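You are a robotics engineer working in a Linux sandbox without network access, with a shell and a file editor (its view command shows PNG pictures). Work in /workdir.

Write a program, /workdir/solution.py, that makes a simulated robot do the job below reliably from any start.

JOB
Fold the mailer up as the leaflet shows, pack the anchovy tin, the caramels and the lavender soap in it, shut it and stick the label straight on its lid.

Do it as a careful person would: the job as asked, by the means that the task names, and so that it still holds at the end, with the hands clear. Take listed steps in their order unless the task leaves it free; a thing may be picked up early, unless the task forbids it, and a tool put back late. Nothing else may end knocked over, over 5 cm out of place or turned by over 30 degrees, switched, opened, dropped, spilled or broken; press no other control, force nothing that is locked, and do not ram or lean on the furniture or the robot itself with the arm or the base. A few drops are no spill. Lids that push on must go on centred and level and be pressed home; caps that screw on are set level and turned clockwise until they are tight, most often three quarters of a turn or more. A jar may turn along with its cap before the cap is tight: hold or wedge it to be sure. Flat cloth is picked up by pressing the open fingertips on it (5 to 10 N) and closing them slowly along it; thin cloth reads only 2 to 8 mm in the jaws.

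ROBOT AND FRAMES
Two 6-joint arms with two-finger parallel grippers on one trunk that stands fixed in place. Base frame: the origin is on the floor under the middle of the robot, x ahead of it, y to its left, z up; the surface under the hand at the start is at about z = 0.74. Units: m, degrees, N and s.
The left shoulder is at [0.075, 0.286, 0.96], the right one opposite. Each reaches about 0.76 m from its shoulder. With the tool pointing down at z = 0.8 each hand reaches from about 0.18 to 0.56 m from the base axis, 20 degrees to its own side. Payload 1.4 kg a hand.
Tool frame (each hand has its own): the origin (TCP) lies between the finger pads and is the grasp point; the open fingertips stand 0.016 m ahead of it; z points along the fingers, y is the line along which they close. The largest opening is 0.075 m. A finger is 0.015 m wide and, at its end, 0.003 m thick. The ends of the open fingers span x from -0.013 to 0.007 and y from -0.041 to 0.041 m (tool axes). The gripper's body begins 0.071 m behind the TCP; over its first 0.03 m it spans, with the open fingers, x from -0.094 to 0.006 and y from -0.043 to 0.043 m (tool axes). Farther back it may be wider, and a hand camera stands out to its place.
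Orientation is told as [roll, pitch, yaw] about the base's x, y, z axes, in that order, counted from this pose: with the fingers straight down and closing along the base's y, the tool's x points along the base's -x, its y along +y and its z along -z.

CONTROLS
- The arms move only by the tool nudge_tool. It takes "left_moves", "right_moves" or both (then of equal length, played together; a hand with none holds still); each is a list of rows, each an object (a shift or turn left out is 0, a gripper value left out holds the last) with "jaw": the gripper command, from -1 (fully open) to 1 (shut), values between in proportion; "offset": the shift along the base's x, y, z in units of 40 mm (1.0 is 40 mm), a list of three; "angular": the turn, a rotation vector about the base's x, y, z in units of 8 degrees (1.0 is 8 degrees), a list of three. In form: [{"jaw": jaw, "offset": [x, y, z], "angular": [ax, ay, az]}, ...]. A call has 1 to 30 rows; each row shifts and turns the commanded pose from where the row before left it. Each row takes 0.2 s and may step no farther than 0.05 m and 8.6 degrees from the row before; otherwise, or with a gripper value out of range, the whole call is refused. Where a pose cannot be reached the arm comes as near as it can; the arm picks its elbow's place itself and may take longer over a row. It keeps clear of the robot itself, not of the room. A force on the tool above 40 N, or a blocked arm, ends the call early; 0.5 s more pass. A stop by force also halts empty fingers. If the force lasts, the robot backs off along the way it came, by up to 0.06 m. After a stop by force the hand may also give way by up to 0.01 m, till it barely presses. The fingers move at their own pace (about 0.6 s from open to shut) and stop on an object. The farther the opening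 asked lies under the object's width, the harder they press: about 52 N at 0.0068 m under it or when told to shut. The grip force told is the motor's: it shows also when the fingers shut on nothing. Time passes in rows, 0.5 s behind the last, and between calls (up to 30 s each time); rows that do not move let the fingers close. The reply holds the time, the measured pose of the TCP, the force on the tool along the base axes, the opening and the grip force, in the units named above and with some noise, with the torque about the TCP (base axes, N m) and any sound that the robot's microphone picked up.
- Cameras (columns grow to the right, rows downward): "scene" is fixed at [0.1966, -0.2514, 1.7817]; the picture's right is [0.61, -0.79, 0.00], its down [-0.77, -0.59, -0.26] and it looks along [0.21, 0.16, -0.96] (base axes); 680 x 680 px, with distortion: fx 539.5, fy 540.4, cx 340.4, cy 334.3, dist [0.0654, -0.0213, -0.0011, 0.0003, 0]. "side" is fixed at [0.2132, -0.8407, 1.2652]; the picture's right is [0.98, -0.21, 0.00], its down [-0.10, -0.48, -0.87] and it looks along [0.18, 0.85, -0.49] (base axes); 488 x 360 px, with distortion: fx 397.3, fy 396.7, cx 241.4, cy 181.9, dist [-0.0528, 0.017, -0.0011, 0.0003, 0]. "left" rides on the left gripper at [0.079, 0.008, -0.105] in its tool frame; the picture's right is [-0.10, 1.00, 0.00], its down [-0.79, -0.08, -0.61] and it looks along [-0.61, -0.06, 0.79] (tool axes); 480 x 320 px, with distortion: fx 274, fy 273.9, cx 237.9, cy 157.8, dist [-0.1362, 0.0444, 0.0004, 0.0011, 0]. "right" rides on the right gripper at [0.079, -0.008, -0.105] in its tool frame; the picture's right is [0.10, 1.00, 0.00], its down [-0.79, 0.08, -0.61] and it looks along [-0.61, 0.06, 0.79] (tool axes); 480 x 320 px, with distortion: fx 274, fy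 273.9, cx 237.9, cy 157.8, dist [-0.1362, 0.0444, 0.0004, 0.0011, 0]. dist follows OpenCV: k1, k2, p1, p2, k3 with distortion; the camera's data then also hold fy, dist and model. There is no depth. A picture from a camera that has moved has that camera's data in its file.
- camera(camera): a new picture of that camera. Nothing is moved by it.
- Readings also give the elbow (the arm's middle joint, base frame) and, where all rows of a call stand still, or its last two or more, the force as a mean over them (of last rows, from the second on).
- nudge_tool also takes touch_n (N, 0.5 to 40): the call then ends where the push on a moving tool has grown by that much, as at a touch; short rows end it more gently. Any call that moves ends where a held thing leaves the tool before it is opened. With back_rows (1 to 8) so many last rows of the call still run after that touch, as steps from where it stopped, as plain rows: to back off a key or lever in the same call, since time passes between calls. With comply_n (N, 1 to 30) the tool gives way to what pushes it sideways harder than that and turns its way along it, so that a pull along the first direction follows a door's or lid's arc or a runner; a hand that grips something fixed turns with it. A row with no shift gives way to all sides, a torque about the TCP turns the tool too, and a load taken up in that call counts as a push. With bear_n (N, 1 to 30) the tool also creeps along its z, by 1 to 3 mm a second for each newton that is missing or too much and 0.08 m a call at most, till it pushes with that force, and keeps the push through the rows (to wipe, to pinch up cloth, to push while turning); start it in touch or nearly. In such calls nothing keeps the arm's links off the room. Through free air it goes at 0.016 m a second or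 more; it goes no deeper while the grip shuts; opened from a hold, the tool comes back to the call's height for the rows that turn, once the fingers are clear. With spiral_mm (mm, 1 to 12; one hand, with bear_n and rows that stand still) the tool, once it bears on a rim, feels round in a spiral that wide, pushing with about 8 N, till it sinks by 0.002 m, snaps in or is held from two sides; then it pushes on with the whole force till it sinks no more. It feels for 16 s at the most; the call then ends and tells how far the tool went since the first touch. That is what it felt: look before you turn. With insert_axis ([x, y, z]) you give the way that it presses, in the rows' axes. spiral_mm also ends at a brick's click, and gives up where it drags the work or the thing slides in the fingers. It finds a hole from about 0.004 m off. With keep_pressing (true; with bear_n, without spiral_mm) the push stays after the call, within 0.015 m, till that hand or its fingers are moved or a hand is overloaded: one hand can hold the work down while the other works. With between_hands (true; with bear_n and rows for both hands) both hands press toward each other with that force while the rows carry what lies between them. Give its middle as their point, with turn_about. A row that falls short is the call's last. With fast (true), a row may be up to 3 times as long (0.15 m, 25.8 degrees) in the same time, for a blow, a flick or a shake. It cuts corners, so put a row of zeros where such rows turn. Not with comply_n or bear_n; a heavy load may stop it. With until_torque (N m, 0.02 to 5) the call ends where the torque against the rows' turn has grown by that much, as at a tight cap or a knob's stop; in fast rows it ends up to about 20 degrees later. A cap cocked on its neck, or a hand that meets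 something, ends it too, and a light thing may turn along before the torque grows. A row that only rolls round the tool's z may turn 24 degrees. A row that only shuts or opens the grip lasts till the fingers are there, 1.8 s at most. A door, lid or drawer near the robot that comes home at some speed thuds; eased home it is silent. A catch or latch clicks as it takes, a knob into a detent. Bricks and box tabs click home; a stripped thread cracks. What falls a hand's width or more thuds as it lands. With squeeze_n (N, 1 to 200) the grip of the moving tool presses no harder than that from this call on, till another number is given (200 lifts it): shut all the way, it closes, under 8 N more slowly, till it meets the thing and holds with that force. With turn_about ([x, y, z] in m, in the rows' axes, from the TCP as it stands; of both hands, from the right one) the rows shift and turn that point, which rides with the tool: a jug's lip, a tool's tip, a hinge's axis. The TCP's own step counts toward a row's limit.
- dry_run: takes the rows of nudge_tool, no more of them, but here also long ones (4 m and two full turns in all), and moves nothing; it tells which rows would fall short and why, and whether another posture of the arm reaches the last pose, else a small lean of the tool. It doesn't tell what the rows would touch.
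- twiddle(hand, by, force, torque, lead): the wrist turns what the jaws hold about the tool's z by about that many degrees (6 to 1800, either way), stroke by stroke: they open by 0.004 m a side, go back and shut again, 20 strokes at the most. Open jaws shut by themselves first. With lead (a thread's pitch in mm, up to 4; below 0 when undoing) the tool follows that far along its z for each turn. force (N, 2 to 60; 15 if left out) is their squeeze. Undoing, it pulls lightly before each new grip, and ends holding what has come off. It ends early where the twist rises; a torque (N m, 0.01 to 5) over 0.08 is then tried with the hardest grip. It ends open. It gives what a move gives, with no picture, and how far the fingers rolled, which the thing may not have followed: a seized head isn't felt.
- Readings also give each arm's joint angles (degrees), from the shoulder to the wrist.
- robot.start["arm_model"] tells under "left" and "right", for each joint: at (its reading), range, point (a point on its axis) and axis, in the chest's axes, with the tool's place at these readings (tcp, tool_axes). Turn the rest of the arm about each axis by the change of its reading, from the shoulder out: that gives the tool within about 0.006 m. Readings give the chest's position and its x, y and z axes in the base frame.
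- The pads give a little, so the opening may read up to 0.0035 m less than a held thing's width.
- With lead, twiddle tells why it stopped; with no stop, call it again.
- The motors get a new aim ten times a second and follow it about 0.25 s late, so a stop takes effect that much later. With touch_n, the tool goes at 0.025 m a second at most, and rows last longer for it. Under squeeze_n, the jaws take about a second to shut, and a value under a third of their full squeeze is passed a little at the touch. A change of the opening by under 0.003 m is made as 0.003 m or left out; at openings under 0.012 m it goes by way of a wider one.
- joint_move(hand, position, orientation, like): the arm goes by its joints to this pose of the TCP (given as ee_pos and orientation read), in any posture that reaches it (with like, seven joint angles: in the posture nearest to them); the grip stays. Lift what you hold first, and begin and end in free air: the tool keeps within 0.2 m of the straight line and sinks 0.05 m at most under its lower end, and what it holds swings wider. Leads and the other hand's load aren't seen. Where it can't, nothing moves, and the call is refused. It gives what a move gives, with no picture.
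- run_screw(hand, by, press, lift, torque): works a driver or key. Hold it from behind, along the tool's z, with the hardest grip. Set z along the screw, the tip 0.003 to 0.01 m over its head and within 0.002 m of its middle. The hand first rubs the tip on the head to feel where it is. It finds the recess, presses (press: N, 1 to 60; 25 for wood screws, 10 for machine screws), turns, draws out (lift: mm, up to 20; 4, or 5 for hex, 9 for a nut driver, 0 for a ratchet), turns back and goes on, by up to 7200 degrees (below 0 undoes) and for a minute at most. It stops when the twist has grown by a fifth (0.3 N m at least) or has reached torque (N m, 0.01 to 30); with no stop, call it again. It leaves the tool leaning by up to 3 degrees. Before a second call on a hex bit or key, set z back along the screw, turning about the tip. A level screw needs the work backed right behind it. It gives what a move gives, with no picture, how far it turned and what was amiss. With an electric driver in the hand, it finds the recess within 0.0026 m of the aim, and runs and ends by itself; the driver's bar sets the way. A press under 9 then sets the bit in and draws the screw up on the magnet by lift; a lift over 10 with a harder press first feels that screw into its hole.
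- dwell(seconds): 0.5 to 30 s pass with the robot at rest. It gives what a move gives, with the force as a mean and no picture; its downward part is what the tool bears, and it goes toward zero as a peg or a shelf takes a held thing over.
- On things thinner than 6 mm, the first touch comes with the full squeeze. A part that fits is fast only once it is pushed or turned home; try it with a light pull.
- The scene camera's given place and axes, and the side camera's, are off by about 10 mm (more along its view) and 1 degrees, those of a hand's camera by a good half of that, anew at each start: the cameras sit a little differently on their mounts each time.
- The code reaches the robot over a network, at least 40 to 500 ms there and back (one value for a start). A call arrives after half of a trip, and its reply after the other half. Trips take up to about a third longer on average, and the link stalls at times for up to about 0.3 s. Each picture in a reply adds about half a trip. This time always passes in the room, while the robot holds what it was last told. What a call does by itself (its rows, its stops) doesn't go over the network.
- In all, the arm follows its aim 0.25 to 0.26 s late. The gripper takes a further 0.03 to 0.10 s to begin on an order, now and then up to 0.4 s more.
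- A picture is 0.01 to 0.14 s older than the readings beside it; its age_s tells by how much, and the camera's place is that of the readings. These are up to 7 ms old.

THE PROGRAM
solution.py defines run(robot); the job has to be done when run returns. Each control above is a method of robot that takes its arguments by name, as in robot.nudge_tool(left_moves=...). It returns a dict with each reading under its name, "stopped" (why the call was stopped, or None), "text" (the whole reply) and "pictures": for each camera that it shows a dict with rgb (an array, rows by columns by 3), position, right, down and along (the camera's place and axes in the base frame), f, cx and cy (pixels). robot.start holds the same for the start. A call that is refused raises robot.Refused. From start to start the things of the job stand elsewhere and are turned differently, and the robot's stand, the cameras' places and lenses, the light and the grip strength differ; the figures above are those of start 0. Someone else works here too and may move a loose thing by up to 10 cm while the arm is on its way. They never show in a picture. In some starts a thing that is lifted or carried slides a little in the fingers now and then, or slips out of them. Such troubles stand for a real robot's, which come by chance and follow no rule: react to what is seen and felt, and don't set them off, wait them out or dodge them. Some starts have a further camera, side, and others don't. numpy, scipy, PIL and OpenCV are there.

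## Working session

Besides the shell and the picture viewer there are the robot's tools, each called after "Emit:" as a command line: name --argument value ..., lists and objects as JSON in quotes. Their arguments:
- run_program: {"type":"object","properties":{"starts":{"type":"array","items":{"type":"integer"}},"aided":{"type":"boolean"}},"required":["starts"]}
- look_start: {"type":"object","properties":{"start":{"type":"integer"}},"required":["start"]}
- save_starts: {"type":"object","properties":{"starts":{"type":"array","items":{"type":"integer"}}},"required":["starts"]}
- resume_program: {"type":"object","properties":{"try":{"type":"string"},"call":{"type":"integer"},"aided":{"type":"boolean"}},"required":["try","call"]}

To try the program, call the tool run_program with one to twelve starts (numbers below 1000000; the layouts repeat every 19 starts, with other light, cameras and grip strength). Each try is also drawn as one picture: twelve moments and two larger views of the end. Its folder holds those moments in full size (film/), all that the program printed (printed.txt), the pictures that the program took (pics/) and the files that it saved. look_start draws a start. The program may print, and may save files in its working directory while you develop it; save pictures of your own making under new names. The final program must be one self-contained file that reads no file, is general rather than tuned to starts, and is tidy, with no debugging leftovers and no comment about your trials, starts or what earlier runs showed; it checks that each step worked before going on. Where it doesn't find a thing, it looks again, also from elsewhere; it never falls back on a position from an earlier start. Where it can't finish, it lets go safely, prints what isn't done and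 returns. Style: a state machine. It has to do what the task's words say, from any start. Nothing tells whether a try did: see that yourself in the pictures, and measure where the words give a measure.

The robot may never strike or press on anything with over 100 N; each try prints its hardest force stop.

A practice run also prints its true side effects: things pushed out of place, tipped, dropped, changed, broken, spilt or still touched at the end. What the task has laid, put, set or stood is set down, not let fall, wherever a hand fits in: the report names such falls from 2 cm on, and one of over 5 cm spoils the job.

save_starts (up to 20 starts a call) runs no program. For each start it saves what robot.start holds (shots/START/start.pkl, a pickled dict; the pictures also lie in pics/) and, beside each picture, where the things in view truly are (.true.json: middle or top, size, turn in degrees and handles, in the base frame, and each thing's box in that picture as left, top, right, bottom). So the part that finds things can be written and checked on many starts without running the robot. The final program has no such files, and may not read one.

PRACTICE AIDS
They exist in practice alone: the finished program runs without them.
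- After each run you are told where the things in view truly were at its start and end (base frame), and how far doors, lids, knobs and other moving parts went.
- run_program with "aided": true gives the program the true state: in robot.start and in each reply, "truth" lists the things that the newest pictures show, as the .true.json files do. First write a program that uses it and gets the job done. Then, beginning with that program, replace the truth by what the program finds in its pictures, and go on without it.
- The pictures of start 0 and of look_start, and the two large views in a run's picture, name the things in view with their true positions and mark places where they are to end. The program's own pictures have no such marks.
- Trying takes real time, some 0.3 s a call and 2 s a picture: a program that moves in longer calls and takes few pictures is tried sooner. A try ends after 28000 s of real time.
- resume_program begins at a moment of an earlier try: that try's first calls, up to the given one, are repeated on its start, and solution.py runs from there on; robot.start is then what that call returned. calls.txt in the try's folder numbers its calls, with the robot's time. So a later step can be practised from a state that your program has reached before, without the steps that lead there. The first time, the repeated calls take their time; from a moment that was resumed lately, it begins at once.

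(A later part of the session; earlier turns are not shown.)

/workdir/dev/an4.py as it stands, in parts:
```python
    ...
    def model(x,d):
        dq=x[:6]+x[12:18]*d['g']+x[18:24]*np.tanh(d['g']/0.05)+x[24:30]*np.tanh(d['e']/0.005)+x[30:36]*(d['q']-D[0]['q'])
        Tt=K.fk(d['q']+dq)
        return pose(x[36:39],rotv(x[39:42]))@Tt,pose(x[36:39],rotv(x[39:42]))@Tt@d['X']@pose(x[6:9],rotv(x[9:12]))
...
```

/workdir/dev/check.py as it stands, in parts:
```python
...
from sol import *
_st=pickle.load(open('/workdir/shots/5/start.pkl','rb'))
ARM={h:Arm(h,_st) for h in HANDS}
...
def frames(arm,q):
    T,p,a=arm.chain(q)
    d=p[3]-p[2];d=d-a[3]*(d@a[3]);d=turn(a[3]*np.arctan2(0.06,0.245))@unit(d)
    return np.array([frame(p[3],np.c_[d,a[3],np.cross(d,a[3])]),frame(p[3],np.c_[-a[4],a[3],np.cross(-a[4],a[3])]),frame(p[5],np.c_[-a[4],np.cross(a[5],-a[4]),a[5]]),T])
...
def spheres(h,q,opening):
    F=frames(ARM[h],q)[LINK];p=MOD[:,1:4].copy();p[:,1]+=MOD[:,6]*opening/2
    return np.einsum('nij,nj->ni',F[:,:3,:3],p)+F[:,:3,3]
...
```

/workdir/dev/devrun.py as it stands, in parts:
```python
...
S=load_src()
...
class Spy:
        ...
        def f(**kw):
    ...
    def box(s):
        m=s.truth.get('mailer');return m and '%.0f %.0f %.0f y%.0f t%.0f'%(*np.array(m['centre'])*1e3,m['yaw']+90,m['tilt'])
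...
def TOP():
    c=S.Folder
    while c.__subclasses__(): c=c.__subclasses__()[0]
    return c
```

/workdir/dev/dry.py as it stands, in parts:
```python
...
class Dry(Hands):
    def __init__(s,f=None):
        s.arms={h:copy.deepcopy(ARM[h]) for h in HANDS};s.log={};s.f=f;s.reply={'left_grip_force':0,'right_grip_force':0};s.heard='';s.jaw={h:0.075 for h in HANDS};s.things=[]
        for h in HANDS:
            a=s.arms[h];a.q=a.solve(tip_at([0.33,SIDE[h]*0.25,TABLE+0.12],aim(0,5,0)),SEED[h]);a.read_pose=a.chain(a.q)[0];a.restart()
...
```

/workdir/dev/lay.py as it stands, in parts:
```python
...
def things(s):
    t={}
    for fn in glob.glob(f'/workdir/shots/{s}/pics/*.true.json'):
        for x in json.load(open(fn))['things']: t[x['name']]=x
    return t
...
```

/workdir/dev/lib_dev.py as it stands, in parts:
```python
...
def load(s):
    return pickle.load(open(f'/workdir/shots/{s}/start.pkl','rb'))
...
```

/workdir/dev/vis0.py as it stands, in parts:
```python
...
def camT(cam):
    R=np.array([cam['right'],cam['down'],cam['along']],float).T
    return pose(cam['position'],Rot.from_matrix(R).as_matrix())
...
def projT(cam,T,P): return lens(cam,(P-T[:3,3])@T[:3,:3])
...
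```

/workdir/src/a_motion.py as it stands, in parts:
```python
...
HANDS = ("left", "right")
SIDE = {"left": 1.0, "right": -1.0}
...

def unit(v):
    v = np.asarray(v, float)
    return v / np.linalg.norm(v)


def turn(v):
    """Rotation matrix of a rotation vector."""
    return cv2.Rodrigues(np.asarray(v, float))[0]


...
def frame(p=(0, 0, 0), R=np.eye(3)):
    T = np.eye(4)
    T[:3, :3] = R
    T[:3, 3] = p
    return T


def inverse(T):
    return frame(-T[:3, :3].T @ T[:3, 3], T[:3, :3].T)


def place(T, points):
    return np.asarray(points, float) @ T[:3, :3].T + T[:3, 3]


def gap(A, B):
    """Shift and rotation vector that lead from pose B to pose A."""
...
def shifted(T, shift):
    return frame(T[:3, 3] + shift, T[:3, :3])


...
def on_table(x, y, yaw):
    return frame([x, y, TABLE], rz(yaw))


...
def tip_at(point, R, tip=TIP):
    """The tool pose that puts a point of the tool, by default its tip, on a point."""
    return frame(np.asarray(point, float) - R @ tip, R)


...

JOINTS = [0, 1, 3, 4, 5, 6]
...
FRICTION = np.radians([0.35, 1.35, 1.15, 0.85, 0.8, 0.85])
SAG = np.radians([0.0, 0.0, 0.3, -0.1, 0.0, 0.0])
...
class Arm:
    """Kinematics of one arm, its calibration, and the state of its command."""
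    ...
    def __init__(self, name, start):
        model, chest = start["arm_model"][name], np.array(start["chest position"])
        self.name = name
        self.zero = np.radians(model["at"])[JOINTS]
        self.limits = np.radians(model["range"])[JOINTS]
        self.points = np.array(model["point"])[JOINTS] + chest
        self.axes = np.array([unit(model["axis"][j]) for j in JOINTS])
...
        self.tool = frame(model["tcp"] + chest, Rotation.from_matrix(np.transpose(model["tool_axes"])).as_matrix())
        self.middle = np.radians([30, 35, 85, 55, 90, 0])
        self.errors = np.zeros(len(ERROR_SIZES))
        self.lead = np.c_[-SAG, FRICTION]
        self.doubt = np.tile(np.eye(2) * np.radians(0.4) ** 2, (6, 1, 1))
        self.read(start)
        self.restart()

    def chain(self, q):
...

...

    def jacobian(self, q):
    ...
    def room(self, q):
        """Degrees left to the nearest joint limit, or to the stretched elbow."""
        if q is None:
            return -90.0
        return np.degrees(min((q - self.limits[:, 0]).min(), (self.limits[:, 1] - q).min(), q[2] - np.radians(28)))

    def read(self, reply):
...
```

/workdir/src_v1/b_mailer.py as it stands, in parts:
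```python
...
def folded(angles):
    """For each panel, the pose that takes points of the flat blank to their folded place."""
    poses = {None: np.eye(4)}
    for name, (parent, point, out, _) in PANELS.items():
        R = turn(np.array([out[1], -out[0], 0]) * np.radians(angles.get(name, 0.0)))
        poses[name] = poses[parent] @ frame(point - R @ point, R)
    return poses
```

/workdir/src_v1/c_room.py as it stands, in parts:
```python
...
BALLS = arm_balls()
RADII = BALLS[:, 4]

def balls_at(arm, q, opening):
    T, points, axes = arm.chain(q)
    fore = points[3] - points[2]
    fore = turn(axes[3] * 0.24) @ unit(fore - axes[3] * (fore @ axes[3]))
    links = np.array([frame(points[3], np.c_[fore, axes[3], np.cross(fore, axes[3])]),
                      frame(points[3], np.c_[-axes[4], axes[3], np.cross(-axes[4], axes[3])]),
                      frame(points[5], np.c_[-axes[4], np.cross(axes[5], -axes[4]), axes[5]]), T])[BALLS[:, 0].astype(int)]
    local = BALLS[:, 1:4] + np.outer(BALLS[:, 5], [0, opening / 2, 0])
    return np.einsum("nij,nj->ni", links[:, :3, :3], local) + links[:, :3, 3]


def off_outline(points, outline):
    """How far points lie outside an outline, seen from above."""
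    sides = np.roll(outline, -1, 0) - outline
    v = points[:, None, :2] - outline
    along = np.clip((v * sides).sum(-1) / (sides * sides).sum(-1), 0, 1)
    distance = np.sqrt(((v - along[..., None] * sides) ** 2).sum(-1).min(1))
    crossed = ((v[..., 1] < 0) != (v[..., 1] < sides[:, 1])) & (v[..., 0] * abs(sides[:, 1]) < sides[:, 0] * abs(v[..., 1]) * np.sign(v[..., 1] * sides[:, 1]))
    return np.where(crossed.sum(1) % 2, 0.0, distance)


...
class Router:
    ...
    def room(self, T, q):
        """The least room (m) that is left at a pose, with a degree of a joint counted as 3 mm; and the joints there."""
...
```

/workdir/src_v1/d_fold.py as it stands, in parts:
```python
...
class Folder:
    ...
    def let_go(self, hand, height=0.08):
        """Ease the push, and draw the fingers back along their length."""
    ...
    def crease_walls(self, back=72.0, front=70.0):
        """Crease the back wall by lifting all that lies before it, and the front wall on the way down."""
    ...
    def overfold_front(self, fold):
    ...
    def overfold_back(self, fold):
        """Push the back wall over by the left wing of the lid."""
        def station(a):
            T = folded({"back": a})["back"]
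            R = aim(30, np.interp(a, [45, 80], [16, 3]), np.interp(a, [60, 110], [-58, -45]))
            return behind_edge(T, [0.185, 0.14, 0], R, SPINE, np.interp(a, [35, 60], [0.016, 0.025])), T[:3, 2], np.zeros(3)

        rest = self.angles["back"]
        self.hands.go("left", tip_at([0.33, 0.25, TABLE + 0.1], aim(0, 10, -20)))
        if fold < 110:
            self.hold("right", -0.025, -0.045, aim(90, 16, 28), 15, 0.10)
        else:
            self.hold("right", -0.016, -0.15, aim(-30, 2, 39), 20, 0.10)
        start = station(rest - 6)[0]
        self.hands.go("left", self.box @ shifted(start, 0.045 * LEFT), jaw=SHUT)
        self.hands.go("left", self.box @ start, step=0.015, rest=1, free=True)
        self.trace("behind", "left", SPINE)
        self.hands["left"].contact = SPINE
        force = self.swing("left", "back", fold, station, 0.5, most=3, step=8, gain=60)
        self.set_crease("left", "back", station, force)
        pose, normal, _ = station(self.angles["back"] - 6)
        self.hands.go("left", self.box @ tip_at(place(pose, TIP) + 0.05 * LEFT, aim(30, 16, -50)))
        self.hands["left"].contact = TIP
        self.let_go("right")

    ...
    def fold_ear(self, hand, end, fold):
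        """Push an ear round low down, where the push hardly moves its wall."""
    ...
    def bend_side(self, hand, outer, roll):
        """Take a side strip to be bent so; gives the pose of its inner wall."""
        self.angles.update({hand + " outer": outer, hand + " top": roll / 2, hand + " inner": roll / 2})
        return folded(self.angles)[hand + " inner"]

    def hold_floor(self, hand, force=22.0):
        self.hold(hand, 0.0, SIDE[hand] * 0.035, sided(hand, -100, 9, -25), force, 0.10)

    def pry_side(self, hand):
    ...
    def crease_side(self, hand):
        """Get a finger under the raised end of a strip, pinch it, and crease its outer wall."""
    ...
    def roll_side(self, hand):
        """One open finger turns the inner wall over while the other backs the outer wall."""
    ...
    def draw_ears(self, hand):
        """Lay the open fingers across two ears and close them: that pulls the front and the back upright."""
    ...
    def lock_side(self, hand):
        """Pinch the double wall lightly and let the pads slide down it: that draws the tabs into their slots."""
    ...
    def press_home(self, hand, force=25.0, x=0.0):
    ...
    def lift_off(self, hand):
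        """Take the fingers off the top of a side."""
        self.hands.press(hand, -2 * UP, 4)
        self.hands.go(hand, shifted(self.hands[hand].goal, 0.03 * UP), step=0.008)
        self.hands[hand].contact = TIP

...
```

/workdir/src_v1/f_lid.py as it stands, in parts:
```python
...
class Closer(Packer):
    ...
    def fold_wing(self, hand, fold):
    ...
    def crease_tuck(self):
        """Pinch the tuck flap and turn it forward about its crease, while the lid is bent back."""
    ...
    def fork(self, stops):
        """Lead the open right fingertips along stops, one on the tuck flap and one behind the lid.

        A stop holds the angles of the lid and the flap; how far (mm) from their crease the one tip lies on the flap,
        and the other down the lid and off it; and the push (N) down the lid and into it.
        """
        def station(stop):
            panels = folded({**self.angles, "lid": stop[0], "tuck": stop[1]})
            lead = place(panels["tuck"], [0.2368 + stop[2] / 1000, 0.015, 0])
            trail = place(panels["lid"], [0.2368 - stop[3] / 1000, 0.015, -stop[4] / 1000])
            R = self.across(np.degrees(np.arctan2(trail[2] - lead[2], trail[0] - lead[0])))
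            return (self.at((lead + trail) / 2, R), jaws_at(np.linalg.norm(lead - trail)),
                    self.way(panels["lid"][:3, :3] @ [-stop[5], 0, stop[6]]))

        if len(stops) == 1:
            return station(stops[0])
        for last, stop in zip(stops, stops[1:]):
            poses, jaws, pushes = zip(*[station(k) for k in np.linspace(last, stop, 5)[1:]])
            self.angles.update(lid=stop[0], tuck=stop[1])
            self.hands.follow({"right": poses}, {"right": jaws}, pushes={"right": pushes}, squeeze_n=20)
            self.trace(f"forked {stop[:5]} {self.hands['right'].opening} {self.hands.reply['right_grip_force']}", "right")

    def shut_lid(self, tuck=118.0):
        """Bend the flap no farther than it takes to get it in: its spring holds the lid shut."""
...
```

View /workdir/pics/m.png

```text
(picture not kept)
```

```bash
cd /workdir; cp -r src src_v1; python - <<'E'
import re
p='src/a_motion.py';s=open(p).read()
s=s.replace('''    def chain(self, q):
        R, t = np.eye(3), np.zeros(3)
        points, axes = np.empty((6, 3)), np.empty((6, 3))
        for j in range(6):
            points[j], axes[j] = R @ self.points[j] + t, R @ self.axes[j]
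            R = R @ turn(self.axes[j] * (q[j] - self.zero[j]))
            t = points[j] - R @ self.points[j]
        return frame(t, R) @ self.tool, points, axes
''','''    def chain(self, q):
        """The tool's pose, and a point and the direction of each joint's axis; q may be a stack."""
        angles = (q - self.zero)[..., None, None]
        turns = np.eye(4) + np.sin(angles) * self.twists + (1 - np.cos(angles)) * (self.twists @ self.twists)
        for j in range(1, 6):
            turns[..., j, :, :] = turns[..., j - 1, :, :] @ turns[..., j, :, :]
        lines = turns @ self.lines
        return turns[..., 5, :, :] @ self.tool, lines[..., :3, 0], lines[..., :3, 1]

    def posture(self, T):
        """The joints, elbow up, for a stack of poses; beyond its reach the elbow comes out below zero."""
        s, z = SIDE[self.name], T[..., :3, 2]
        wrist = T[..., :3, :] @ WRIST - [0.06, s * 0.3, 0.96]
        swing = np.arctan2(wrist[..., 1], wrist[..., 0])
        ahead = np.stack([np.cos(swing), np.sin(swing), 0 * swing], -1)
        across = np.stack([-np.sin(swing), np.cos(swing), 0 * swing], -1)
        pitch = np.arctan2(-z[..., 2], (z * ahead).sum(-1))
        out = (wrist * ahead).sum(-1) - 0.02 - 0.074 * np.cos(pitch)
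        up = wrist[..., 2] + 0.074 * np.sin(pitch)
        upper, fore, kink = 0.264, np.hypot(0.245, 0.06), np.arctan2(0.06, 0.245)
        cosine = (out ** 2 + up ** 2 - upper ** 2 - fore ** 2) / (2 * upper * fore)
        bend = np.arccos(np.clip(cosine, -1, 1))
        shoulder = np.arctan2(out, up) - np.arctan2(fore * np.sin(bend), upper + fore * np.cos(bend))
        elbow = bend + kink - 3 * np.maximum(cosine - 1, 0)
        top = ahead * np.sin(pitch)[..., None] + np.cos(pitch)[..., None] * [0, 0, 1.0]
        roll = np.arctan2((T[..., :3, 1] * top).sum(-1), -(T[..., :3, 0] * top).sum(-1))
        sway = np.arcsin(np.clip((z * across).sum(-1), -1, 1))
        return np.stack([-s * swing, shoulder, elbow, pitch - shoulder - elbow + np.pi / 2, np.pi / 2 - s * sway, -s * roll], -1)
''')
s=s.replace('''        self.tool = frame(model["tcp"]''','''        self.lines = np.stack([np.c_[self.points, np.ones(6)], np.c_[self.axes, np.zeros(6)]], -1)
        self.twists = np.zeros((6, 4, 4))
        self.twists[:, :3, :3] = np.cross(self.axes[:, None], -np.eye(3))
        self.twists[:, :3, 3] = np.cross(self.points, self.axes)
        self.tool = frame(model["tcp"]''')
s=s.replace('''JOINTS = [0, 1, 3, 4, 5, 6]
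''','''JOINTS = [0, 1, 3, 4, 5, 6]
WRIST = np.array([-0.044, 0.0, -0.1663, 1.0])  # where the last two axes meet, in the tool's frame
''')
open(p,'w').write(s)
E
cd dev; cat > t20.py <<'E'
from devrun import *
from sol import *
import time
np.set_printoptions(precision=2)
for s in (5,0,11):
  st=pickle.load(open(f'/workdir/shots/{s}/start.pkl','rb'))
  for h in HANDS:
    a=Arm(h,st);print(h,np.degrees(a.q),np.degrees(a.posture(a.read_pose)), gap(a.chain(a.q)[0],a.read_pose)*1e3)
    q=np.radians([20,30,80,40,70,30])+np.random.uniform(-.5,.5,(1000,6));T=a.chain(q)[0];print('   err',np.degrees(abs(a.posture(T)-q).max(0)))
t=time.time();[a.chain(a.q) for _ in range(1000)];print(time.time()-t)
print(a.chain(np.radians([0,0,90,0,90,0.]))[1:], np.degrees(a.limits).T)
E
python t20.py
```

```text
left [44.88 17.93 89.32 72.13 90.7  43.99] [44.89 17.98 89.3  72.15 89.3  43.99] [-0.01 -0.01 -0.   -0.32 -0.54  0.19]
   err [ 0.02  0.04  0.07  0.05 97.27  0.03]
right [25.44  6.39 93.51 80.13 89.34 25.02] [25.42  6.36 93.56 80.1  90.67 25.02] [ 0.02 -0.03 -0.01 -0.24 -0.29  0.3 ]
   err [ 0.03  0.06  0.12  0.08 96.73  0.03]
left [43.22 16.02 79.18 84.76 89.67 42.61] [43.24 16.01 79.18 84.75 90.36 42.64] [-0.    0.03  0.01  0.4  -0.04 -0.12]
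   err [ 0.03  0.03  0.08  0.06 97.26  0.04]
right [19.4  18.27 89.35 72.15 89.27 19.  ] [19.37 18.21 89.42 72.11 90.76 18.97] [-0.01 -0.01  0.   -0.61  0.46  0.01]
   err [ 0.04  0.06  0.09  0.04 97.05  0.04]
left [-45.07   2.04  95.45  81.52  90.13 -44.13] [-45.02   2.07  95.41  81.53  89.84 -44.12] [ 0.01  0.   -0.04 -0.31 -0.3   0.58]
   err [ 0.03  0.07  0.12  0.07 97.14  0.05]
right [-21.51   6.79  96.27  77.04  90.38 -20.81] [-21.51   6.81  96.24  77.03  89.65 -20.81] [ 0.05 -0.01  0.02 -0.33  0.6  -0.14]
   err [ 0.05  0.1   0.19  0.11 97.19  0.06]
0.025779008865356445
(array([[ 0.06, -0.3 ,  0.92],
       [ 0.08, -0.3 ,  0.96],
       [ 0.08, -0.3 ,  1.22],
       [ 0.33, -0.3 ,  1.28],
       [ 0.4 , -0.3 ,  1.32],
       [ 0.43, -0.3 ,  1.28]]), array([[ 0.,  0.,  1.],
       [-0.,  1., -0.],
       [-0.,  1., -0.],
       [-0.,  1., -0.],
       [-0., -0., -1.],
       [ 1., -0., -0.]])) [[-148.  -88.    2.  -88.    2. -118.]
 [ 173.  118.  175.   88.  178.  118.]]
```

```bash
cd /workdir; python - <<'E'
p='src/a_motion.py';s=open(p).read()
s=s.replace("np.pi / 2 - s * sway","np.pi / 2 + s * sway")
s=s.replace('''    return np.asarray(points, float) @ T[:3, :3].T + T[:3, 3]
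''','''    return np.asarray(points, float) @ T[:3, :3].T + T[:3, 3]
''')
s=s.replace('''def unit(v):
    v = np.asarray(v, float)
    return v / np.linalg.norm(v)
''','''def length(v):
    return np.linalg.norm(v, axis=-1)


def unit(v):
    v = np.asarray(v, float)
    return v / length(v)[..., None]
''')
s=s.replace('''        return np.degrees(min((q - self.limits[:, 0]).min(), (self.limits[:, 1] - q).min(), q[2] - np.radians(28)))
''','''        return np.degrees(np.minimum(np.minimum(q - self.limits[:, 0], self.limits[:, 1] - q).min(-1), q[..., 2] - np.radians(28)))
''')
open(p,'w').write(s)
p='src/c_room.py';s=open(p).read()
a=s.index('def balls_at');b=s.index('def off_outline')
s=s[:a]+'''def balls_at(arm, q, opening, balls=BALLS):
    """The middles of an arm's balls; q and the opening may be stacks."""
    T, points, axes = arm.chain(q)
    pitch, sway, roll = (axes[..., j, :] for j in (3, 4, 5))
    fore = unit(points[..., 3, :] - points[..., 2, :])
    fore = fore * np.cos(0.24) + np.cross(pitch, fore) * np.sin(0.24)
    links = [np.stack([fore, pitch, np.cross(fore, pitch), points[..., 3, :]], -2),
             np.stack([-sway, pitch, np.cross(pitch, sway), points[..., 3, :]], -2),
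             np.stack([-sway, np.cross(sway, roll), roll, points[..., 5, :]], -2), np.swapaxes(T[..., :3, :], -1, -2)]
    local = np.c_[balls[:, 1:4], np.ones(len(balls))]
    middles = np.empty(q.shape[:-1] + (len(balls), 3))
    for k, link in enumerate(links):
        middles[..., balls[:, 0] == k, :] = local[balls[:, 0] == k] @ link
    return middles + balls[:, 5:6] * (np.asarray(opening)[..., None] / 2 * T[..., :3, 1])[..., None, :]


'''+s[b:]
open(p,'w').write(s)
E
cd dev; cat > t20.py <<'E'
from check import *
for h in HANDS:
    a=ARM[h];q=a.q+np.random.uniform(-.4,.4,(3,6));B=balls_at(a,q,np.array([.03,.03,.03]));S=spheres(h,q[1],.03)
    print(len(BALLS),max(np.linalg.norm(S-b,axis=1).min() for b in B[1]), abs(balls_at(a,q[1],.03)-B[1]).max(), a.chain(np.radians([0,0,90,0,90,0.]))[2][3:].round(2))
E
python t20.py; grep -n "def run" -A40 ../runs/058_start5/solution.py | head -70; grep -n "def run" -A22 ../runs/051_start5/solution.py;  grep -n "def run" -A40 ../runs/017_start5/solution.py
```

```text
116 4.354486293352801e-05 0.0 [[-0.  1. -0.]
 [ 0.  0.  1.]
 [-1. -0.  0.]]
116 8.570715404225665e-05 0.0 [[ 0.  1. -0.]
 [ 0. -0. -1.]
 [ 1. -0.  0.]]
3:def run(robot):
4-    QUIET[0]=False
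5-    f,hs,spy=resume(robot,54,498)
6-    try:
7-        hs['right'].restart();f.press_home('left');f.lift_off('left');f.lift_off('right');f.park('left');f.park('right');f.look();keep(f)
8-        f.pack('anchovy tin',thing(f,'anchovy tin'));f.park('left');f.look();tell(f)
9-        f.fetch('caramels',thing(f,'caramels'),[0.46,0.29]);f.park('left');f.look();hs.picture('left');tell(f);keep(f)
10-        f.pack('caramels',thing(f,'caramels'));f.park('left');f.look();tell(f)
11-        f.pack('lavender soap',thing(f,'lavender soap'));f.park('right');f.look();tell(f);keep(f)
12-    except Trouble as e: print('TROUBLE',e)
13-    finally: spy.save()
3:def run(robot):
4-    QUIET[0]=False
5-    f,hs,spy=resume(robot,49,406)
6-    try:
7-        f.pick('anchovy tin',thing(f,'anchovy tin'));f.put('anchovy tin',on_table(0.36,0.45,10));keep(f)
8-        h='left'
9-        f.hold_floor('right');f.pry_side(h);f.look();QUIET[0]=True
10-        f.crease_side(h);f.let_go('right',0.1);f.look();keep(f)
11-        f.press_home('right');keep(f)
12-        f.roll_side(h)
13-        f.lock_side(h);f.look();keep(f)
14-        f.press_home(h);f.lift_off(h);f.lift_off('right');f.park('left');f.park('right');f.look();keep(f)
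15-    except Trouble as e: print('TROUBLE',e)
16-    finally: spy.save()
3:def run(robot):
4-    f,hs,spy=resume(robot,8,10)
5-    for h in HANDS: hs[h].push=np.zeros(3)
6-    try:
7-        see(f)
8-        for h in HANDS: f.rise(h,0.05)
9-        R={h:aim(0,0,-25*SIDE[h]) for h in HANDS}
10-        c=f.box[:3,3];B0=f.box;B1=on_table(0.37,0,0)
11-        pts={h:place(inverse(B0),c+[0,0.075*SIDE[h],CARD]) for h in HANDS}
12-        hs.follow({h:line(hs[h].goal,tip_at(place(B0,pts[h])+0.02*UP,R[h])) for h in HANDS},{h:SHUT for h in HANDS},rest=2,free=True)
13-        hs.follow({h:line(hs[h].goal,tip_at(place(B0,pts[h]),R[h]),0.005) for h in HANDS},pushes={h:-4*UP for h in HANDS},rest=1)
14-        for h in HANDS: f.trace('down',h)
15-        Bs=[moved(B0,gap(B1,B0)*k) for k in np.linspace(0,1,12)[1:]]
16-        paths={h:[tip_at(place(B,pts[h]),R[h]) for B in Bs] for h in HANDS}
17-        hs.follow(paths,pushes={h:[-4*UP+2*unit(paths[h][-1][:3,3]-paths[h][0][:3,3])]*11 for h in HANDS},rest=1)
18-        f.trace('dragged')
19-        hs.follow({h:line(hs[h].goal,shifted(hs[h].pose,0.03*UP),0.008) for h in HANDS})
20-        see(f)
21-        f.hold('left',0.03,0.06,aim(-10,0,-25),22)
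22-        hs.go('right',f.at([-0.1,-0.08,0.07],aim(90,3,0)))
23-        keep(f)
24-        f.pry('right','front',[-0.1208,-0.05],[1,0],{'front':30},aim(90,3,0),8)
25-        see(f)
26-        keep(f)
27-    finally: spy.save()
```

```bash
cd /workdir; python - <<'E'
p='src/c_room.py';s=open(p).read()
s=s.replace('''    pitch, sway, roll = (axes[..., j, :] for j in (3, 4, 5))
''','''    pitch, top, roll = axes[..., 3, :], SIDE[arm.name] * axes[..., 4, :], -SIDE[arm.name] * axes[..., 5, :]
''')
s=s.replace('''             np.stack([-sway, pitch, np.cross(pitch, sway), points[..., 3, :]], -2),
             np.stack([-sway, np.cross(sway, roll), roll, points[..., 5, :]], -2), np.swapaxes(T[..., :3, :], -1, -2)]''','''             np.stack([top, pitch, np.cross(top, pitch), points[..., 3, :]], -2),
             np.stack([top, np.cross(roll, top), roll, points[..., 5, :]], -2), np.swapaxes(T[..., :3, :], -1, -2)]''')
open(p,'w').write(s)
E
cd dev; cat > reh.py <<'E'
from devrun import *
from sol import *
from lay import things
import copy
class Puppet:
    def __init__(s,h): s.goal=tip_at([-0.05,SIDE[h]*0.25,TABLE+0.16],aim(0,5,-15*SIDE[h]));s.push=np.zeros(3);s.contact=TIP;s.opening=0.0
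    pose=property(lambda s:s.goal)
    tip=property(lambda s:place(s.goal,TIP))
class Reh(Hands):
    def __init__(s): s.arms={h:Puppet(h) for h in HANDS};s.frames=[];s.heard='';s.reply={'left_grip_force':0,'right_grip_force':0}
    def call(s,*a,**k): pass
    def settle(s,*a,**k): pass
    def anchor(s,*a,**k): pass
    def grip(s,h,jaw,**k): s[h].opening=(1-jaw)*0.0375
    def follow(s,paths,jaws=None,rest=0,pushes=None,**k):
        n=max(len(p) for p in paths.values())
        for h,j in (jaws or {}).items():
            if j is not None: s.grip(h,np.mean(j))
        for k in list(range(n-1,-1,-4))[::-1]:
            for h,p in paths.items():
                u=(pushes or {}).get(h);u=np.zeros(3) if u is None else np.asarray(u,float)
                s[h].goal=p[min(k,len(p)-1)];s[h].push=u if u.ndim==1 else u[min(k,len(p)-1)]
            F=folded(s.f.angles);L=inverse(F['back']) if s.f.lifted else np.eye(4)
            card=np.vstack([place(s.f.box@L@F[n],np.c_[p[3],0*p[3][:,0]]) for n,p in PANELS.items()])
            s.frames.append(dict(T=[s[h].goal for h in HANDS],push=[s[h].push for h in HANDS],at=[place(s[h].goal,s[h].contact) for h in HANDS],open=[s[h].opening for h in HANDS],card=card))
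class RF(TOP()):
    def travel(s,hand,pose,height,jaw=None):
        above=shifted(pose,UP*max(0.0,TABLE+height-place(pose,TIP)[2]))
        s.hands.follow({hand:[above]},{hand:jaw});s.hands.follow({hand:[pose]})
    def park(s,hand,height=0): s.hands.follow({hand:[Puppet(hand).goal]})
    def trace(s,*a,**k): pass
    def look(s): pass
def side(f,h,first):
    o=OTHER[h];f.park(h);f.hold_floor(o);f.pry_side(h);f.crease_side(h);f.let_go(o,0.1);f.bend_side(h,50,16)
    f.draw_ears(o) if first else f.press_home(o)
    f.roll_side(h);f.lock_side(h);f.bend_side(h,90,180);f.press_home(h);f.lift_off(h);f.lift_off(o)
def record(steps):
    hs=Reh();f=hs.f=RF(hs);f.box=on_table(0,0,0);out={}
    for name,fn,after in steps:
        hs.frames=[];fn(f);f.angles.update(after);fr=hs.frames;out[name]={k:np.array([x[k] for x in fr]) for k in fr[0]}
        for h in HANDS: f.park(h)
    return out
COARSE=np.flatnonzero((RADII>=0.025)|((BALLS[:,0]==3)&(BALLS[:,3]>0.005))|((abs(BALLS[:,3]+0.086)<1e-4)&(abs(BALLS[:,2])>0.02))|(BALLS[:,1]==-0.1))
BIG=RADII[COARSE]>=0.025
st=pickle.load(open('/workdir/shots/5/start.pkl','rb'));ARM={h:Arm(h,st) for h in HANDS}
def grid(xs,ys,yaws):
    G=np.array(np.meshgrid(xs,ys,yaws,indexing='ij')).reshape(3,-1).T
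    return G,np.array([frame([x,y,0],rz(a)) for x,y,a in G])
def boxdist(P,T,half):
    L=(P-T[:3,3])@T[:3,:3];e=abs(L)-half;return length(np.maximum(e,0))+np.minimum(e.max(-1),0)
def own(rec,B):
    """margins that don't depend on the layout"""
    out={};S={}
    for i,h in enumerate(HANDS):
        a=ARM[h];T=B[:,None]@rec['T'][:,i];q=a.posture(T);_,p,ax=a.chain(q)
        at=np.einsum('mij,nj->mni',B[:,:3,:3],rec['at'][:,i])+B[:,None,:3,3];push=np.einsum('mij,nj->mni',B[:,:3,:3],rec['push'][:,i])
        qc=q+(np.cross(ax,at[...,None,:]-p)*push[...,None,:]).sum(-1)/STIFFNESS
        out[h[0]+'room']=np.minimum(a.room(q),a.room(qc)+4).min(1)*0.003
        S[h]=balls_at(a,qc,rec['open'][:,i],BALLS[COARSE]);b=S[h]
        e=np.stack([b[...,0]-0.16,np.maximum(b[...,2]-0.865,0.79-b[...,2])],-1);tr=length(np.maximum(e,0))+np.minimum(e.max(-1),0)
        sh=length(np.stack([b[...,0]-0.065,abs(b[...,1])-0.3,np.maximum(b[...,2]-0.96,0)],-1))-0.055
        out[h[0]+'body']=(np.minimum(tr,sh)-RADII[COARSE]).min((1,2))
        S[h+'at']=np.where(push[...,2:]<-0.9,at,[1,0,0]);S[h]=balls_at(a,q,rec['open'][:,i],BALLS[COARSE]).astype(np.float32)
    r=RADII[COARSE][BIG];l,g=S['left'][:,:,BIG],S['right'][:,:,BIG]
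    d2=(l*l).sum(-1)[...,None]+(g*g).sum(-1)[...,None,:]-2*l@np.swapaxes(g,-1,-2)
    out['hands']=(np.sqrt(np.maximum(d2,0))-r[:,None]-r).min((1,2,3))
    c=np.unique(np.round(rec['card'].reshape(-1,3)/0.01),axis=0)*0.01
    S['card']=np.einsum('mij,nj->mni',B[:,:3,:3],c)+B[:,None,:3,3]
    return out,S
EDGE=[.21,.19,.19,.20,.14,.20,.31,.22,.25,.26,.26,.20,.23,.21,.23,.22,.20,.19,.22]
LEAF=[(.748,.25,.736,-.21),(.612,.40,.68,-.03),(.70,.27,.728,-.17),(.688,.16,.648,-.27),(.584,.196,.664,-.23),(.688,.08,.684,-.36),(.824,.448,.792,.016),(.684,.34,.708,-.09),(.74,.26,.768,-.17),(.8,.18,.78,-.25),(.72,.47,.792,.05),(.68,.3,.656,-.14),(.752,.32,.74,-.11),(.736,.31,.744,-.13),(.72,.28,.728,-.15),(.752,.24,.748,-.19),(.74,.27,.724,-.16),(.664,.05,.696,-.38),(.732,.36,.72,-.08)]
def obstacles(s):
    t=things(s)['label'];L=on_table(*t['centre'][:2],t['yaw']+90);a,b=np.reshape(LEAF[s],(2,2));d=a-b
    return {'feed':(L@frame([0.022,0,0.0375]),np.array([0.074,0.06,0.0375])),'leaf':(on_table(*(a+b)/2,np.degrees(np.arctan2(-d[0],d[1])))@frame(R=ry(20))@frame([0.03,0,0.15]),np.array([0.03,0.22,0.15]))}
def outer(S,B,s):
    out={}
    for n,(T,half) in obstacles(s).items():
        out[n]=np.minimum(*[(boxdist(S[h],T,half)-RADII[COARSE]).min((1,2)) for h in HANDS]);out[n+'card']=boxdist(S['card'],T,half).min(1)
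    out['edge']=np.minimum(np.minimum(S['leftat'][...,0].min(1),S['rightat'][...,0].min(1))+0.01,B[:,0,3]-0.03)-EDGE[s]
    return out
STEPS=[('walls',lambda f:f.crease_walls(),dict(back=42,front=40)),('back1',lambda f:f.overfold_back(100),dict(back=59)),('front',lambda f:f.overfold_front(142),dict(front=85)),('back2',lambda f:f.overfold_back(145),dict(back=86))]
for e in ('front','back'):
    for h in HANDS: STEPS.append((f'ear{h[0]}{e[0]}',lambda f,h=h,e=e:f.fold_ear(h,e,142),{}))
STEPS+=[('sideR',lambda f:side(f,'right',True),{}),('sideL',lambda f:side(f,'left',False),dict(front=90,back=90))]
STEPS+=[('wing'+h[0],lambda f,h=h:f.fold_wing(h,155),{}) for h in HANDS]+[('tuck',lambda f:f.crease_tuck(),{}),('shut',lambda f:f.shut_lid(),{})]
E
cat > t21.py <<'E'
from reh import *
import time
R=record(STEPS);G,B=grid(np.arange(.28,.481,.02),np.arange(-.09,.241,.03),np.arange(-30,31,10))
for n,rec in R.items():
    t=time.time();o,S=own(rec,B);m=np.min(list(o.values()),0);k=m.argmax();i=np.flatnonzero((abs(G-[.38,0,0]).sum(1)<1e-6))[0]
    row=[]
    for s in range(19):
        e={**o,**outer(S,B,s)};M=np.min(list(e.values()),0);j=M.argmax()
        if M[j]<min(m[k]-0.003,0.022): row.append(f"{s}:{M[j]*1e3:.0f}({G[j,0]:.2f},{G[j,1]:.2f},{G[j,2]:.0f})")
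    print(n,len(rec['T']),'nominal %.0f %s'%(m[i]*1e3,min(o,key=lambda x:o[x][i])),'best %.0f'%(m[k]*1e3),G[k].round(2).tolist(),'n>15:',(m>.015).sum(),' '.join(row),'%.0fs'%(time.time()-t),flush=True)
E
python t21.py
```

```text
walls 69 nominal 27 rbody best 100 [0.46, -0.03, 20.0] n>15: 184 1:-0(0.34,0.21,30) 4:-1(0.34,0.21,20) 7:22(0.38,0.12,0) 11:18(0.36,0.21,30) 19s
back1 26 nominal -615 lroom best 55 [0.36, -0.06, 20.0] n>15: 34 1:16(0.30,0.21,30) 7:16(0.30,0.21,30) 18:20(0.38,0.06,30) 8s
front 24 nominal 36 rbody best 93 [0.46, 0.09, 0.0] n>15: 258  7s
back2 30 nominal -615 lroom best 42 [0.36, -0.06, 20.0] n>15: 11 0:14(0.34,0.03,20) 1:16(0.28,-0.09,10) 4:1(0.38,0.09,30) 6:20(0.36,-0.09,20) 7:-6(0.30,0.12,20) 8:20(0.30,-0.09,10) 18:1(0.38,0.09,30) 9s
earlf 31 nominal 26 lbody best 85 [0.44, 0.03, 0.0] n>15: 246  9s
earrf 31 nominal 26 rbody best 85 [0.44, -0.03, 0.0] n>15: 235  9s
earlb 31 nominal 64 lroom best 78 [0.36, 0.0, 0.0] n>15: 214  9s
earrb 31 nominal 64 rroom best 78 [0.36, 0.0, 0.0] n>15: 175  9s
sideR 105 nominal -4 rbody best 71 [0.44, 0.12, 10.0] n>15: 97 1:6(0.36,0.21,10) 31s
sideL 104 nominal -4 lbody best 73 [0.48, -0.03, 0.0] n>15: 102 1:19(0.38,-0.09,-20) 30s
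wingl 33 nominal 65 lroom best 84 [0.36, -0.06, 0.0] n>15: 217  9s
wingr 33 nominal 65 rroom best 84 [0.36, 0.06, 0.0] n>15: 280  9s
tuck 24 nominal 31 rbody best 59 [0.42, 0.03, -10.0] n>15: 133  7s
shut 13 nominal 44 rbody best 71 [0.4, -0.06, -10.0] n>15: 130  4s
```

```bash
cd /workdir; python - <<'E'
p='src/d_fold.py';s=open(p).read()
s=s.replace('''        self.hands.go("left", tip_at([0.33, 0.25, TABLE + 0.1], aim(0, 10, -20)))
''','''        self.park("left")
''')
open(p,'w').write(s)
E
cd dev; cat >> reh.py <<'E'
def mirror(rec):
    M=np.diag([1,-1,1,1.]);m=np.array([1,-1,1.])
    return dict(T=M@rec['T'][:,::-1]@M,push=rec['push'][:,::-1]*m,at=rec['at'][:,::-1]*m,open=rec['open'][:,::-1],card=rec['card']*m)
def reach(rec,B):
    return np.min([ARM[h].room(ARM[h].posture(B[:,None]@rec['T'][::3,i])).min(1) for i,h in enumerate(HANDS)],0)
E
cat > t21.py <<'E'
from reh import *
import time
R=record(STEPS);G0,B0=grid(np.arange(.26,.501,.02),np.arange(-.12,.301,.03),np.arange(-60,91,10))
for n in ('walls','back1','back2','sideR','sideL'):
  for mir in (0,1) if n[0]!='s' else (0,):
    rec=mirror(R[n]) if mir else R[n]
    t=time.time();ok=reach(rec,B0)>2;G,B=G0[ok],B0[ok];parts=[own(rec,B[i:i+300]) for i in range(0,len(B),300)]
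    o={k:np.concatenate([p[0][k] for p in parts]) for k in parts[0][0]};m=np.min(list(o.values()),0);ok=m>0;S={k:np.concatenate([p[1][k] for p in parts])[ok] for k in parts[0][1]};del parts
    G,B,m=G[ok],B[ok],m[ok];o={k:v[ok] for k,v in o.items()};k=m.argmax();row=[]
    for s in (0,1,4,6,7,8,10,11,17,18):
        e={**o,**outer(S,B,s)};M=np.min(list(e.values()),0);j=M.argmax()
        if M[j]<0.03: row.append(f"{s}:{M[j]*1e3:.0f}{min(e,key=lambda x:e[x][j])}({G[j,0]:.2f},{G[j,1]:.2f},{G[j,2]:.0f})")
    print(n,mir,'best %.0f'%(m[k]*1e3),G[k].round(2).tolist(),'n>15:',(m>.015).sum(),' '.join(row),'%.0fs'%(time.time()-t),flush=True)
E
python t21.py
```

```text
walls 0 best 100 [0.46, -0.03, 20.0] n>15: 251 1:-0leafcard(0.34,0.21,30) 4:-3leafcard(0.34,0.21,30) 6:28rroom(0.44,0.15,20) 7:22leafcard(0.38,0.12,0) 10:27feedcard(0.40,0.18,10) 11:24lbody(0.40,0.06,50) 6s
walls 1 best 100 [0.46, 0.03, -20.0] n>15: 237 1:-0feedcard(0.36,0.12,-30) 4:-0feedcard(0.38,-0.03,-50) 7:19leafcard(0.38,0.09,-20) 10:10feed(0.40,-0.09,0) 11:12rbody(0.36,0.12,-30) 17:24rbody(0.40,-0.06,-50) 4s
back1 0 best 92 [0.4, -0.03, 0.0] n>15: 291  2s
back1 1 best 92 [0.4, 0.03, 0.0] n>15: 282  1s
back2 0 best 92 [0.4, -0.03, 0.0] n>15: 247  2s
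back2 1 best 92 [0.4, 0.03, 0.0] n>15: 261 1:26feedcard(0.34,-0.09,-10) 2s
sideR 0 best 71 [0.44, 0.12, 10.0] n>15: 113 1:6feed(0.36,0.21,10) 7:27rbody(0.36,0.21,20) 10:30feedcard(0.44,-0.06,-10) 4s
sideL 0 best 73 [0.48, -0.03, 0.0] n>15: 122 1:19rbody(0.38,-0.09,-20) 7:30rroom(0.48,0.15,0) 4s
```

```bash
cd /workdir/dev; cat > t22.py <<'E'
from lay import *
import vis0
ims=[]
for s in (0,1,4,10,15,17):
    cam=pickle.load(open(f'/workdir/shots/{s}/start.pkl','rb'))['pictures']['scene'];m=things(s)['mailer']['centre'];y0=m[1]
    X,Y=np.meshgrid(np.arange(0.95,0.35,-.002),np.arange(y0+0.33,y0-0.55,-.002),indexing='ij')
    uv=vis0.projT(cam,vis0.camT(cam),np.stack([X,Y,X*0+.74],-1)).astype(np.float32)
    ims.append(cv2.remap(cam['rgb'][...,::-1].copy(),uv[...,0],uv[...,1],cv2.INTER_CUBIC)[:300,:440])
cv2.imwrite('/workdir/pics/m.png',np.vstack([np.hstack(ims[i:i+3]) for i in (0,3)]))
print({k:v for k,v in things(0)['label'].items()});print(things(0)['label feeder']);print(things(0)['mailer inside']);print(things(0)['anchovy tin'])
E
python t22.py
```

```text
{'name': 'label', 'centre': [0.469, -0.357, 0.815], 'size': [0.091, 0.092, 0.0], 'yaw': -68.0, 'tilt': 0, 'foot_top_z': [0.814, 0.816], 'box': [-9, 191, -1, 207]}
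{'name': 'label feeder', 'centre': [0.503, -0.344, 0.777], 'size': [0.12, 0.118, 0.075], 'yaw': -68.0, 'tilt': 0, 'foot_top_z': [0.74, 0.815], 'box': [-10, 156, 63, 237]}
{'name': 'mailer inside', 'top': [0.42, -0.055, 0.743], 'size': [0.152, 0.091], 'yaw': -89.0}
{'name': 'anchovy tin', 'centre': [0.647, 0.217, 0.749], 'size': [0.092, 0.048, 0.018], 'yaw': 6.0, 'tilt': 0, 'foot_top_z': [0.74, 0.758], 'box': [295, 201, 321, 238]}
```

View /workdir/pics/m.png

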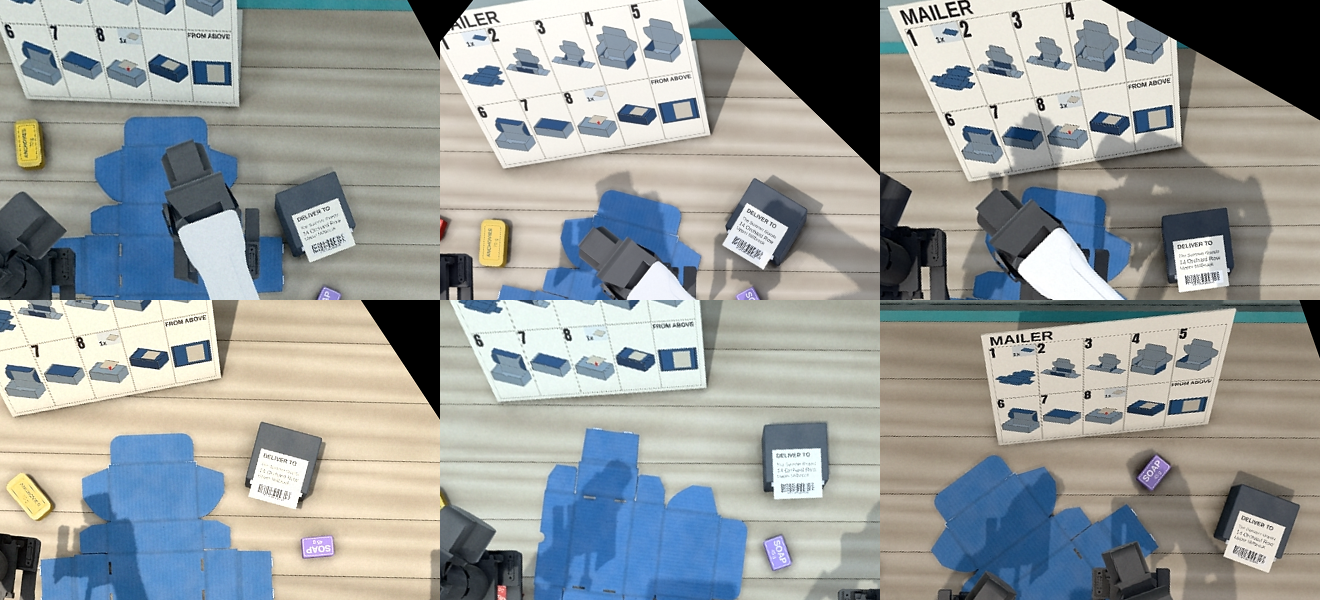

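```bash
cd /workdir/dev; cat > t23.py <<'E'
from lay import *
import vis0
from reh import LEAF
np.set_printoptions(precision=2)
# table colour ratio, per camera
for c in ('scene','side','left','right'):
    r=[]
    for s in range(19):
        cam=pickle.load(open(f'/workdir/shots/{s}/start.pkl','rb'))['pictures'][c]
        X,Y=np.meshgrid(np.arange(.3,.65,.01),np.arange(-.55,.55,.01));P=np.stack([X,Y,X*0+.74],-1).reshape(-1,3);T=vis0.camT(cam);q=(P-T[:3,3])@T[:3,:3];P=P[(q[:,2]>0.02)&(np.hypot(q[:,0],q[:,1])<1.2*q[:,2])]
        uv=vis0.projT(cam,T,P).astype(int);H,W=cam['rgb'].shape[:2];uv=uv[(uv>=0).all(1)&(uv[:,0]<W)&(uv[:,1]<H)];p=cam['rgb'][uv[:,1],uv[:,0]].astype(float);p=p[(p.max(1)<1.5*p.min(1))&(p.min(1)>80)]
        if len(p)>30: r.append(np.r_[np.median(p/p[:,1:2],0),np.median(p[:,1])])
    r=np.array(r);print(c,len(r),r.mean(0),r.min(0),r.max(0))
ims=[]
for s,lean in ((17,15),(17,20),(1,15),(1,20),(4,15),(4,20)):
    cam=pickle.load(open(f'/workdir/shots/{s}/start.pkl','rb'))['pictures']['scene'];a,b=np.reshape(LEAF[s],(2,2));d=a-b
    F=on_table(*(a+b)/2,np.degrees(np.arctan2(-d[0],d[1])))@frame(R=ry(lean+5*0))
    Z,Y=np.meshgrid(np.arange(0.37,-0.03,-.00125),np.arange(.27,-.27,-.00125),indexing='ij')
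    uv=vis0.projT(cam,vis0.camT(cam),place(F,np.stack([0*Z,Y,Z],-1))).astype(np.float32)
    ims.append(cv2.remap(cam['rgb'][...,::-1].copy(),uv[...,0],uv[...,1],cv2.INTER_CUBIC))
cv2.imwrite('/workdir/pics/m.png',np.vstack([np.hstack(ims[i::2]) for i in (0,1)]))
E
python t23.py
```

```text
scene 19 [  1.05   1.     0.92 176.47] [  0.96   1.     0.87 149.  ] [  1.11   1.     0.98 209.  ]
side 19 [  1.05   1.     0.92 185.47] [  0.96   1.     0.88 149.  ] [  1.11   1.     1.01 214.  ]
left 19 [  1.07   1.     0.91 179.89] [  0.96   1.     0.85 135.  ] [  1.11   1.     0.98 206.  ]
right 19 [  1.04   1.     0.92 178.16] [  0.94   1.     0.88 132.  ] [  1.09   1.     0.99 218.  ]
```

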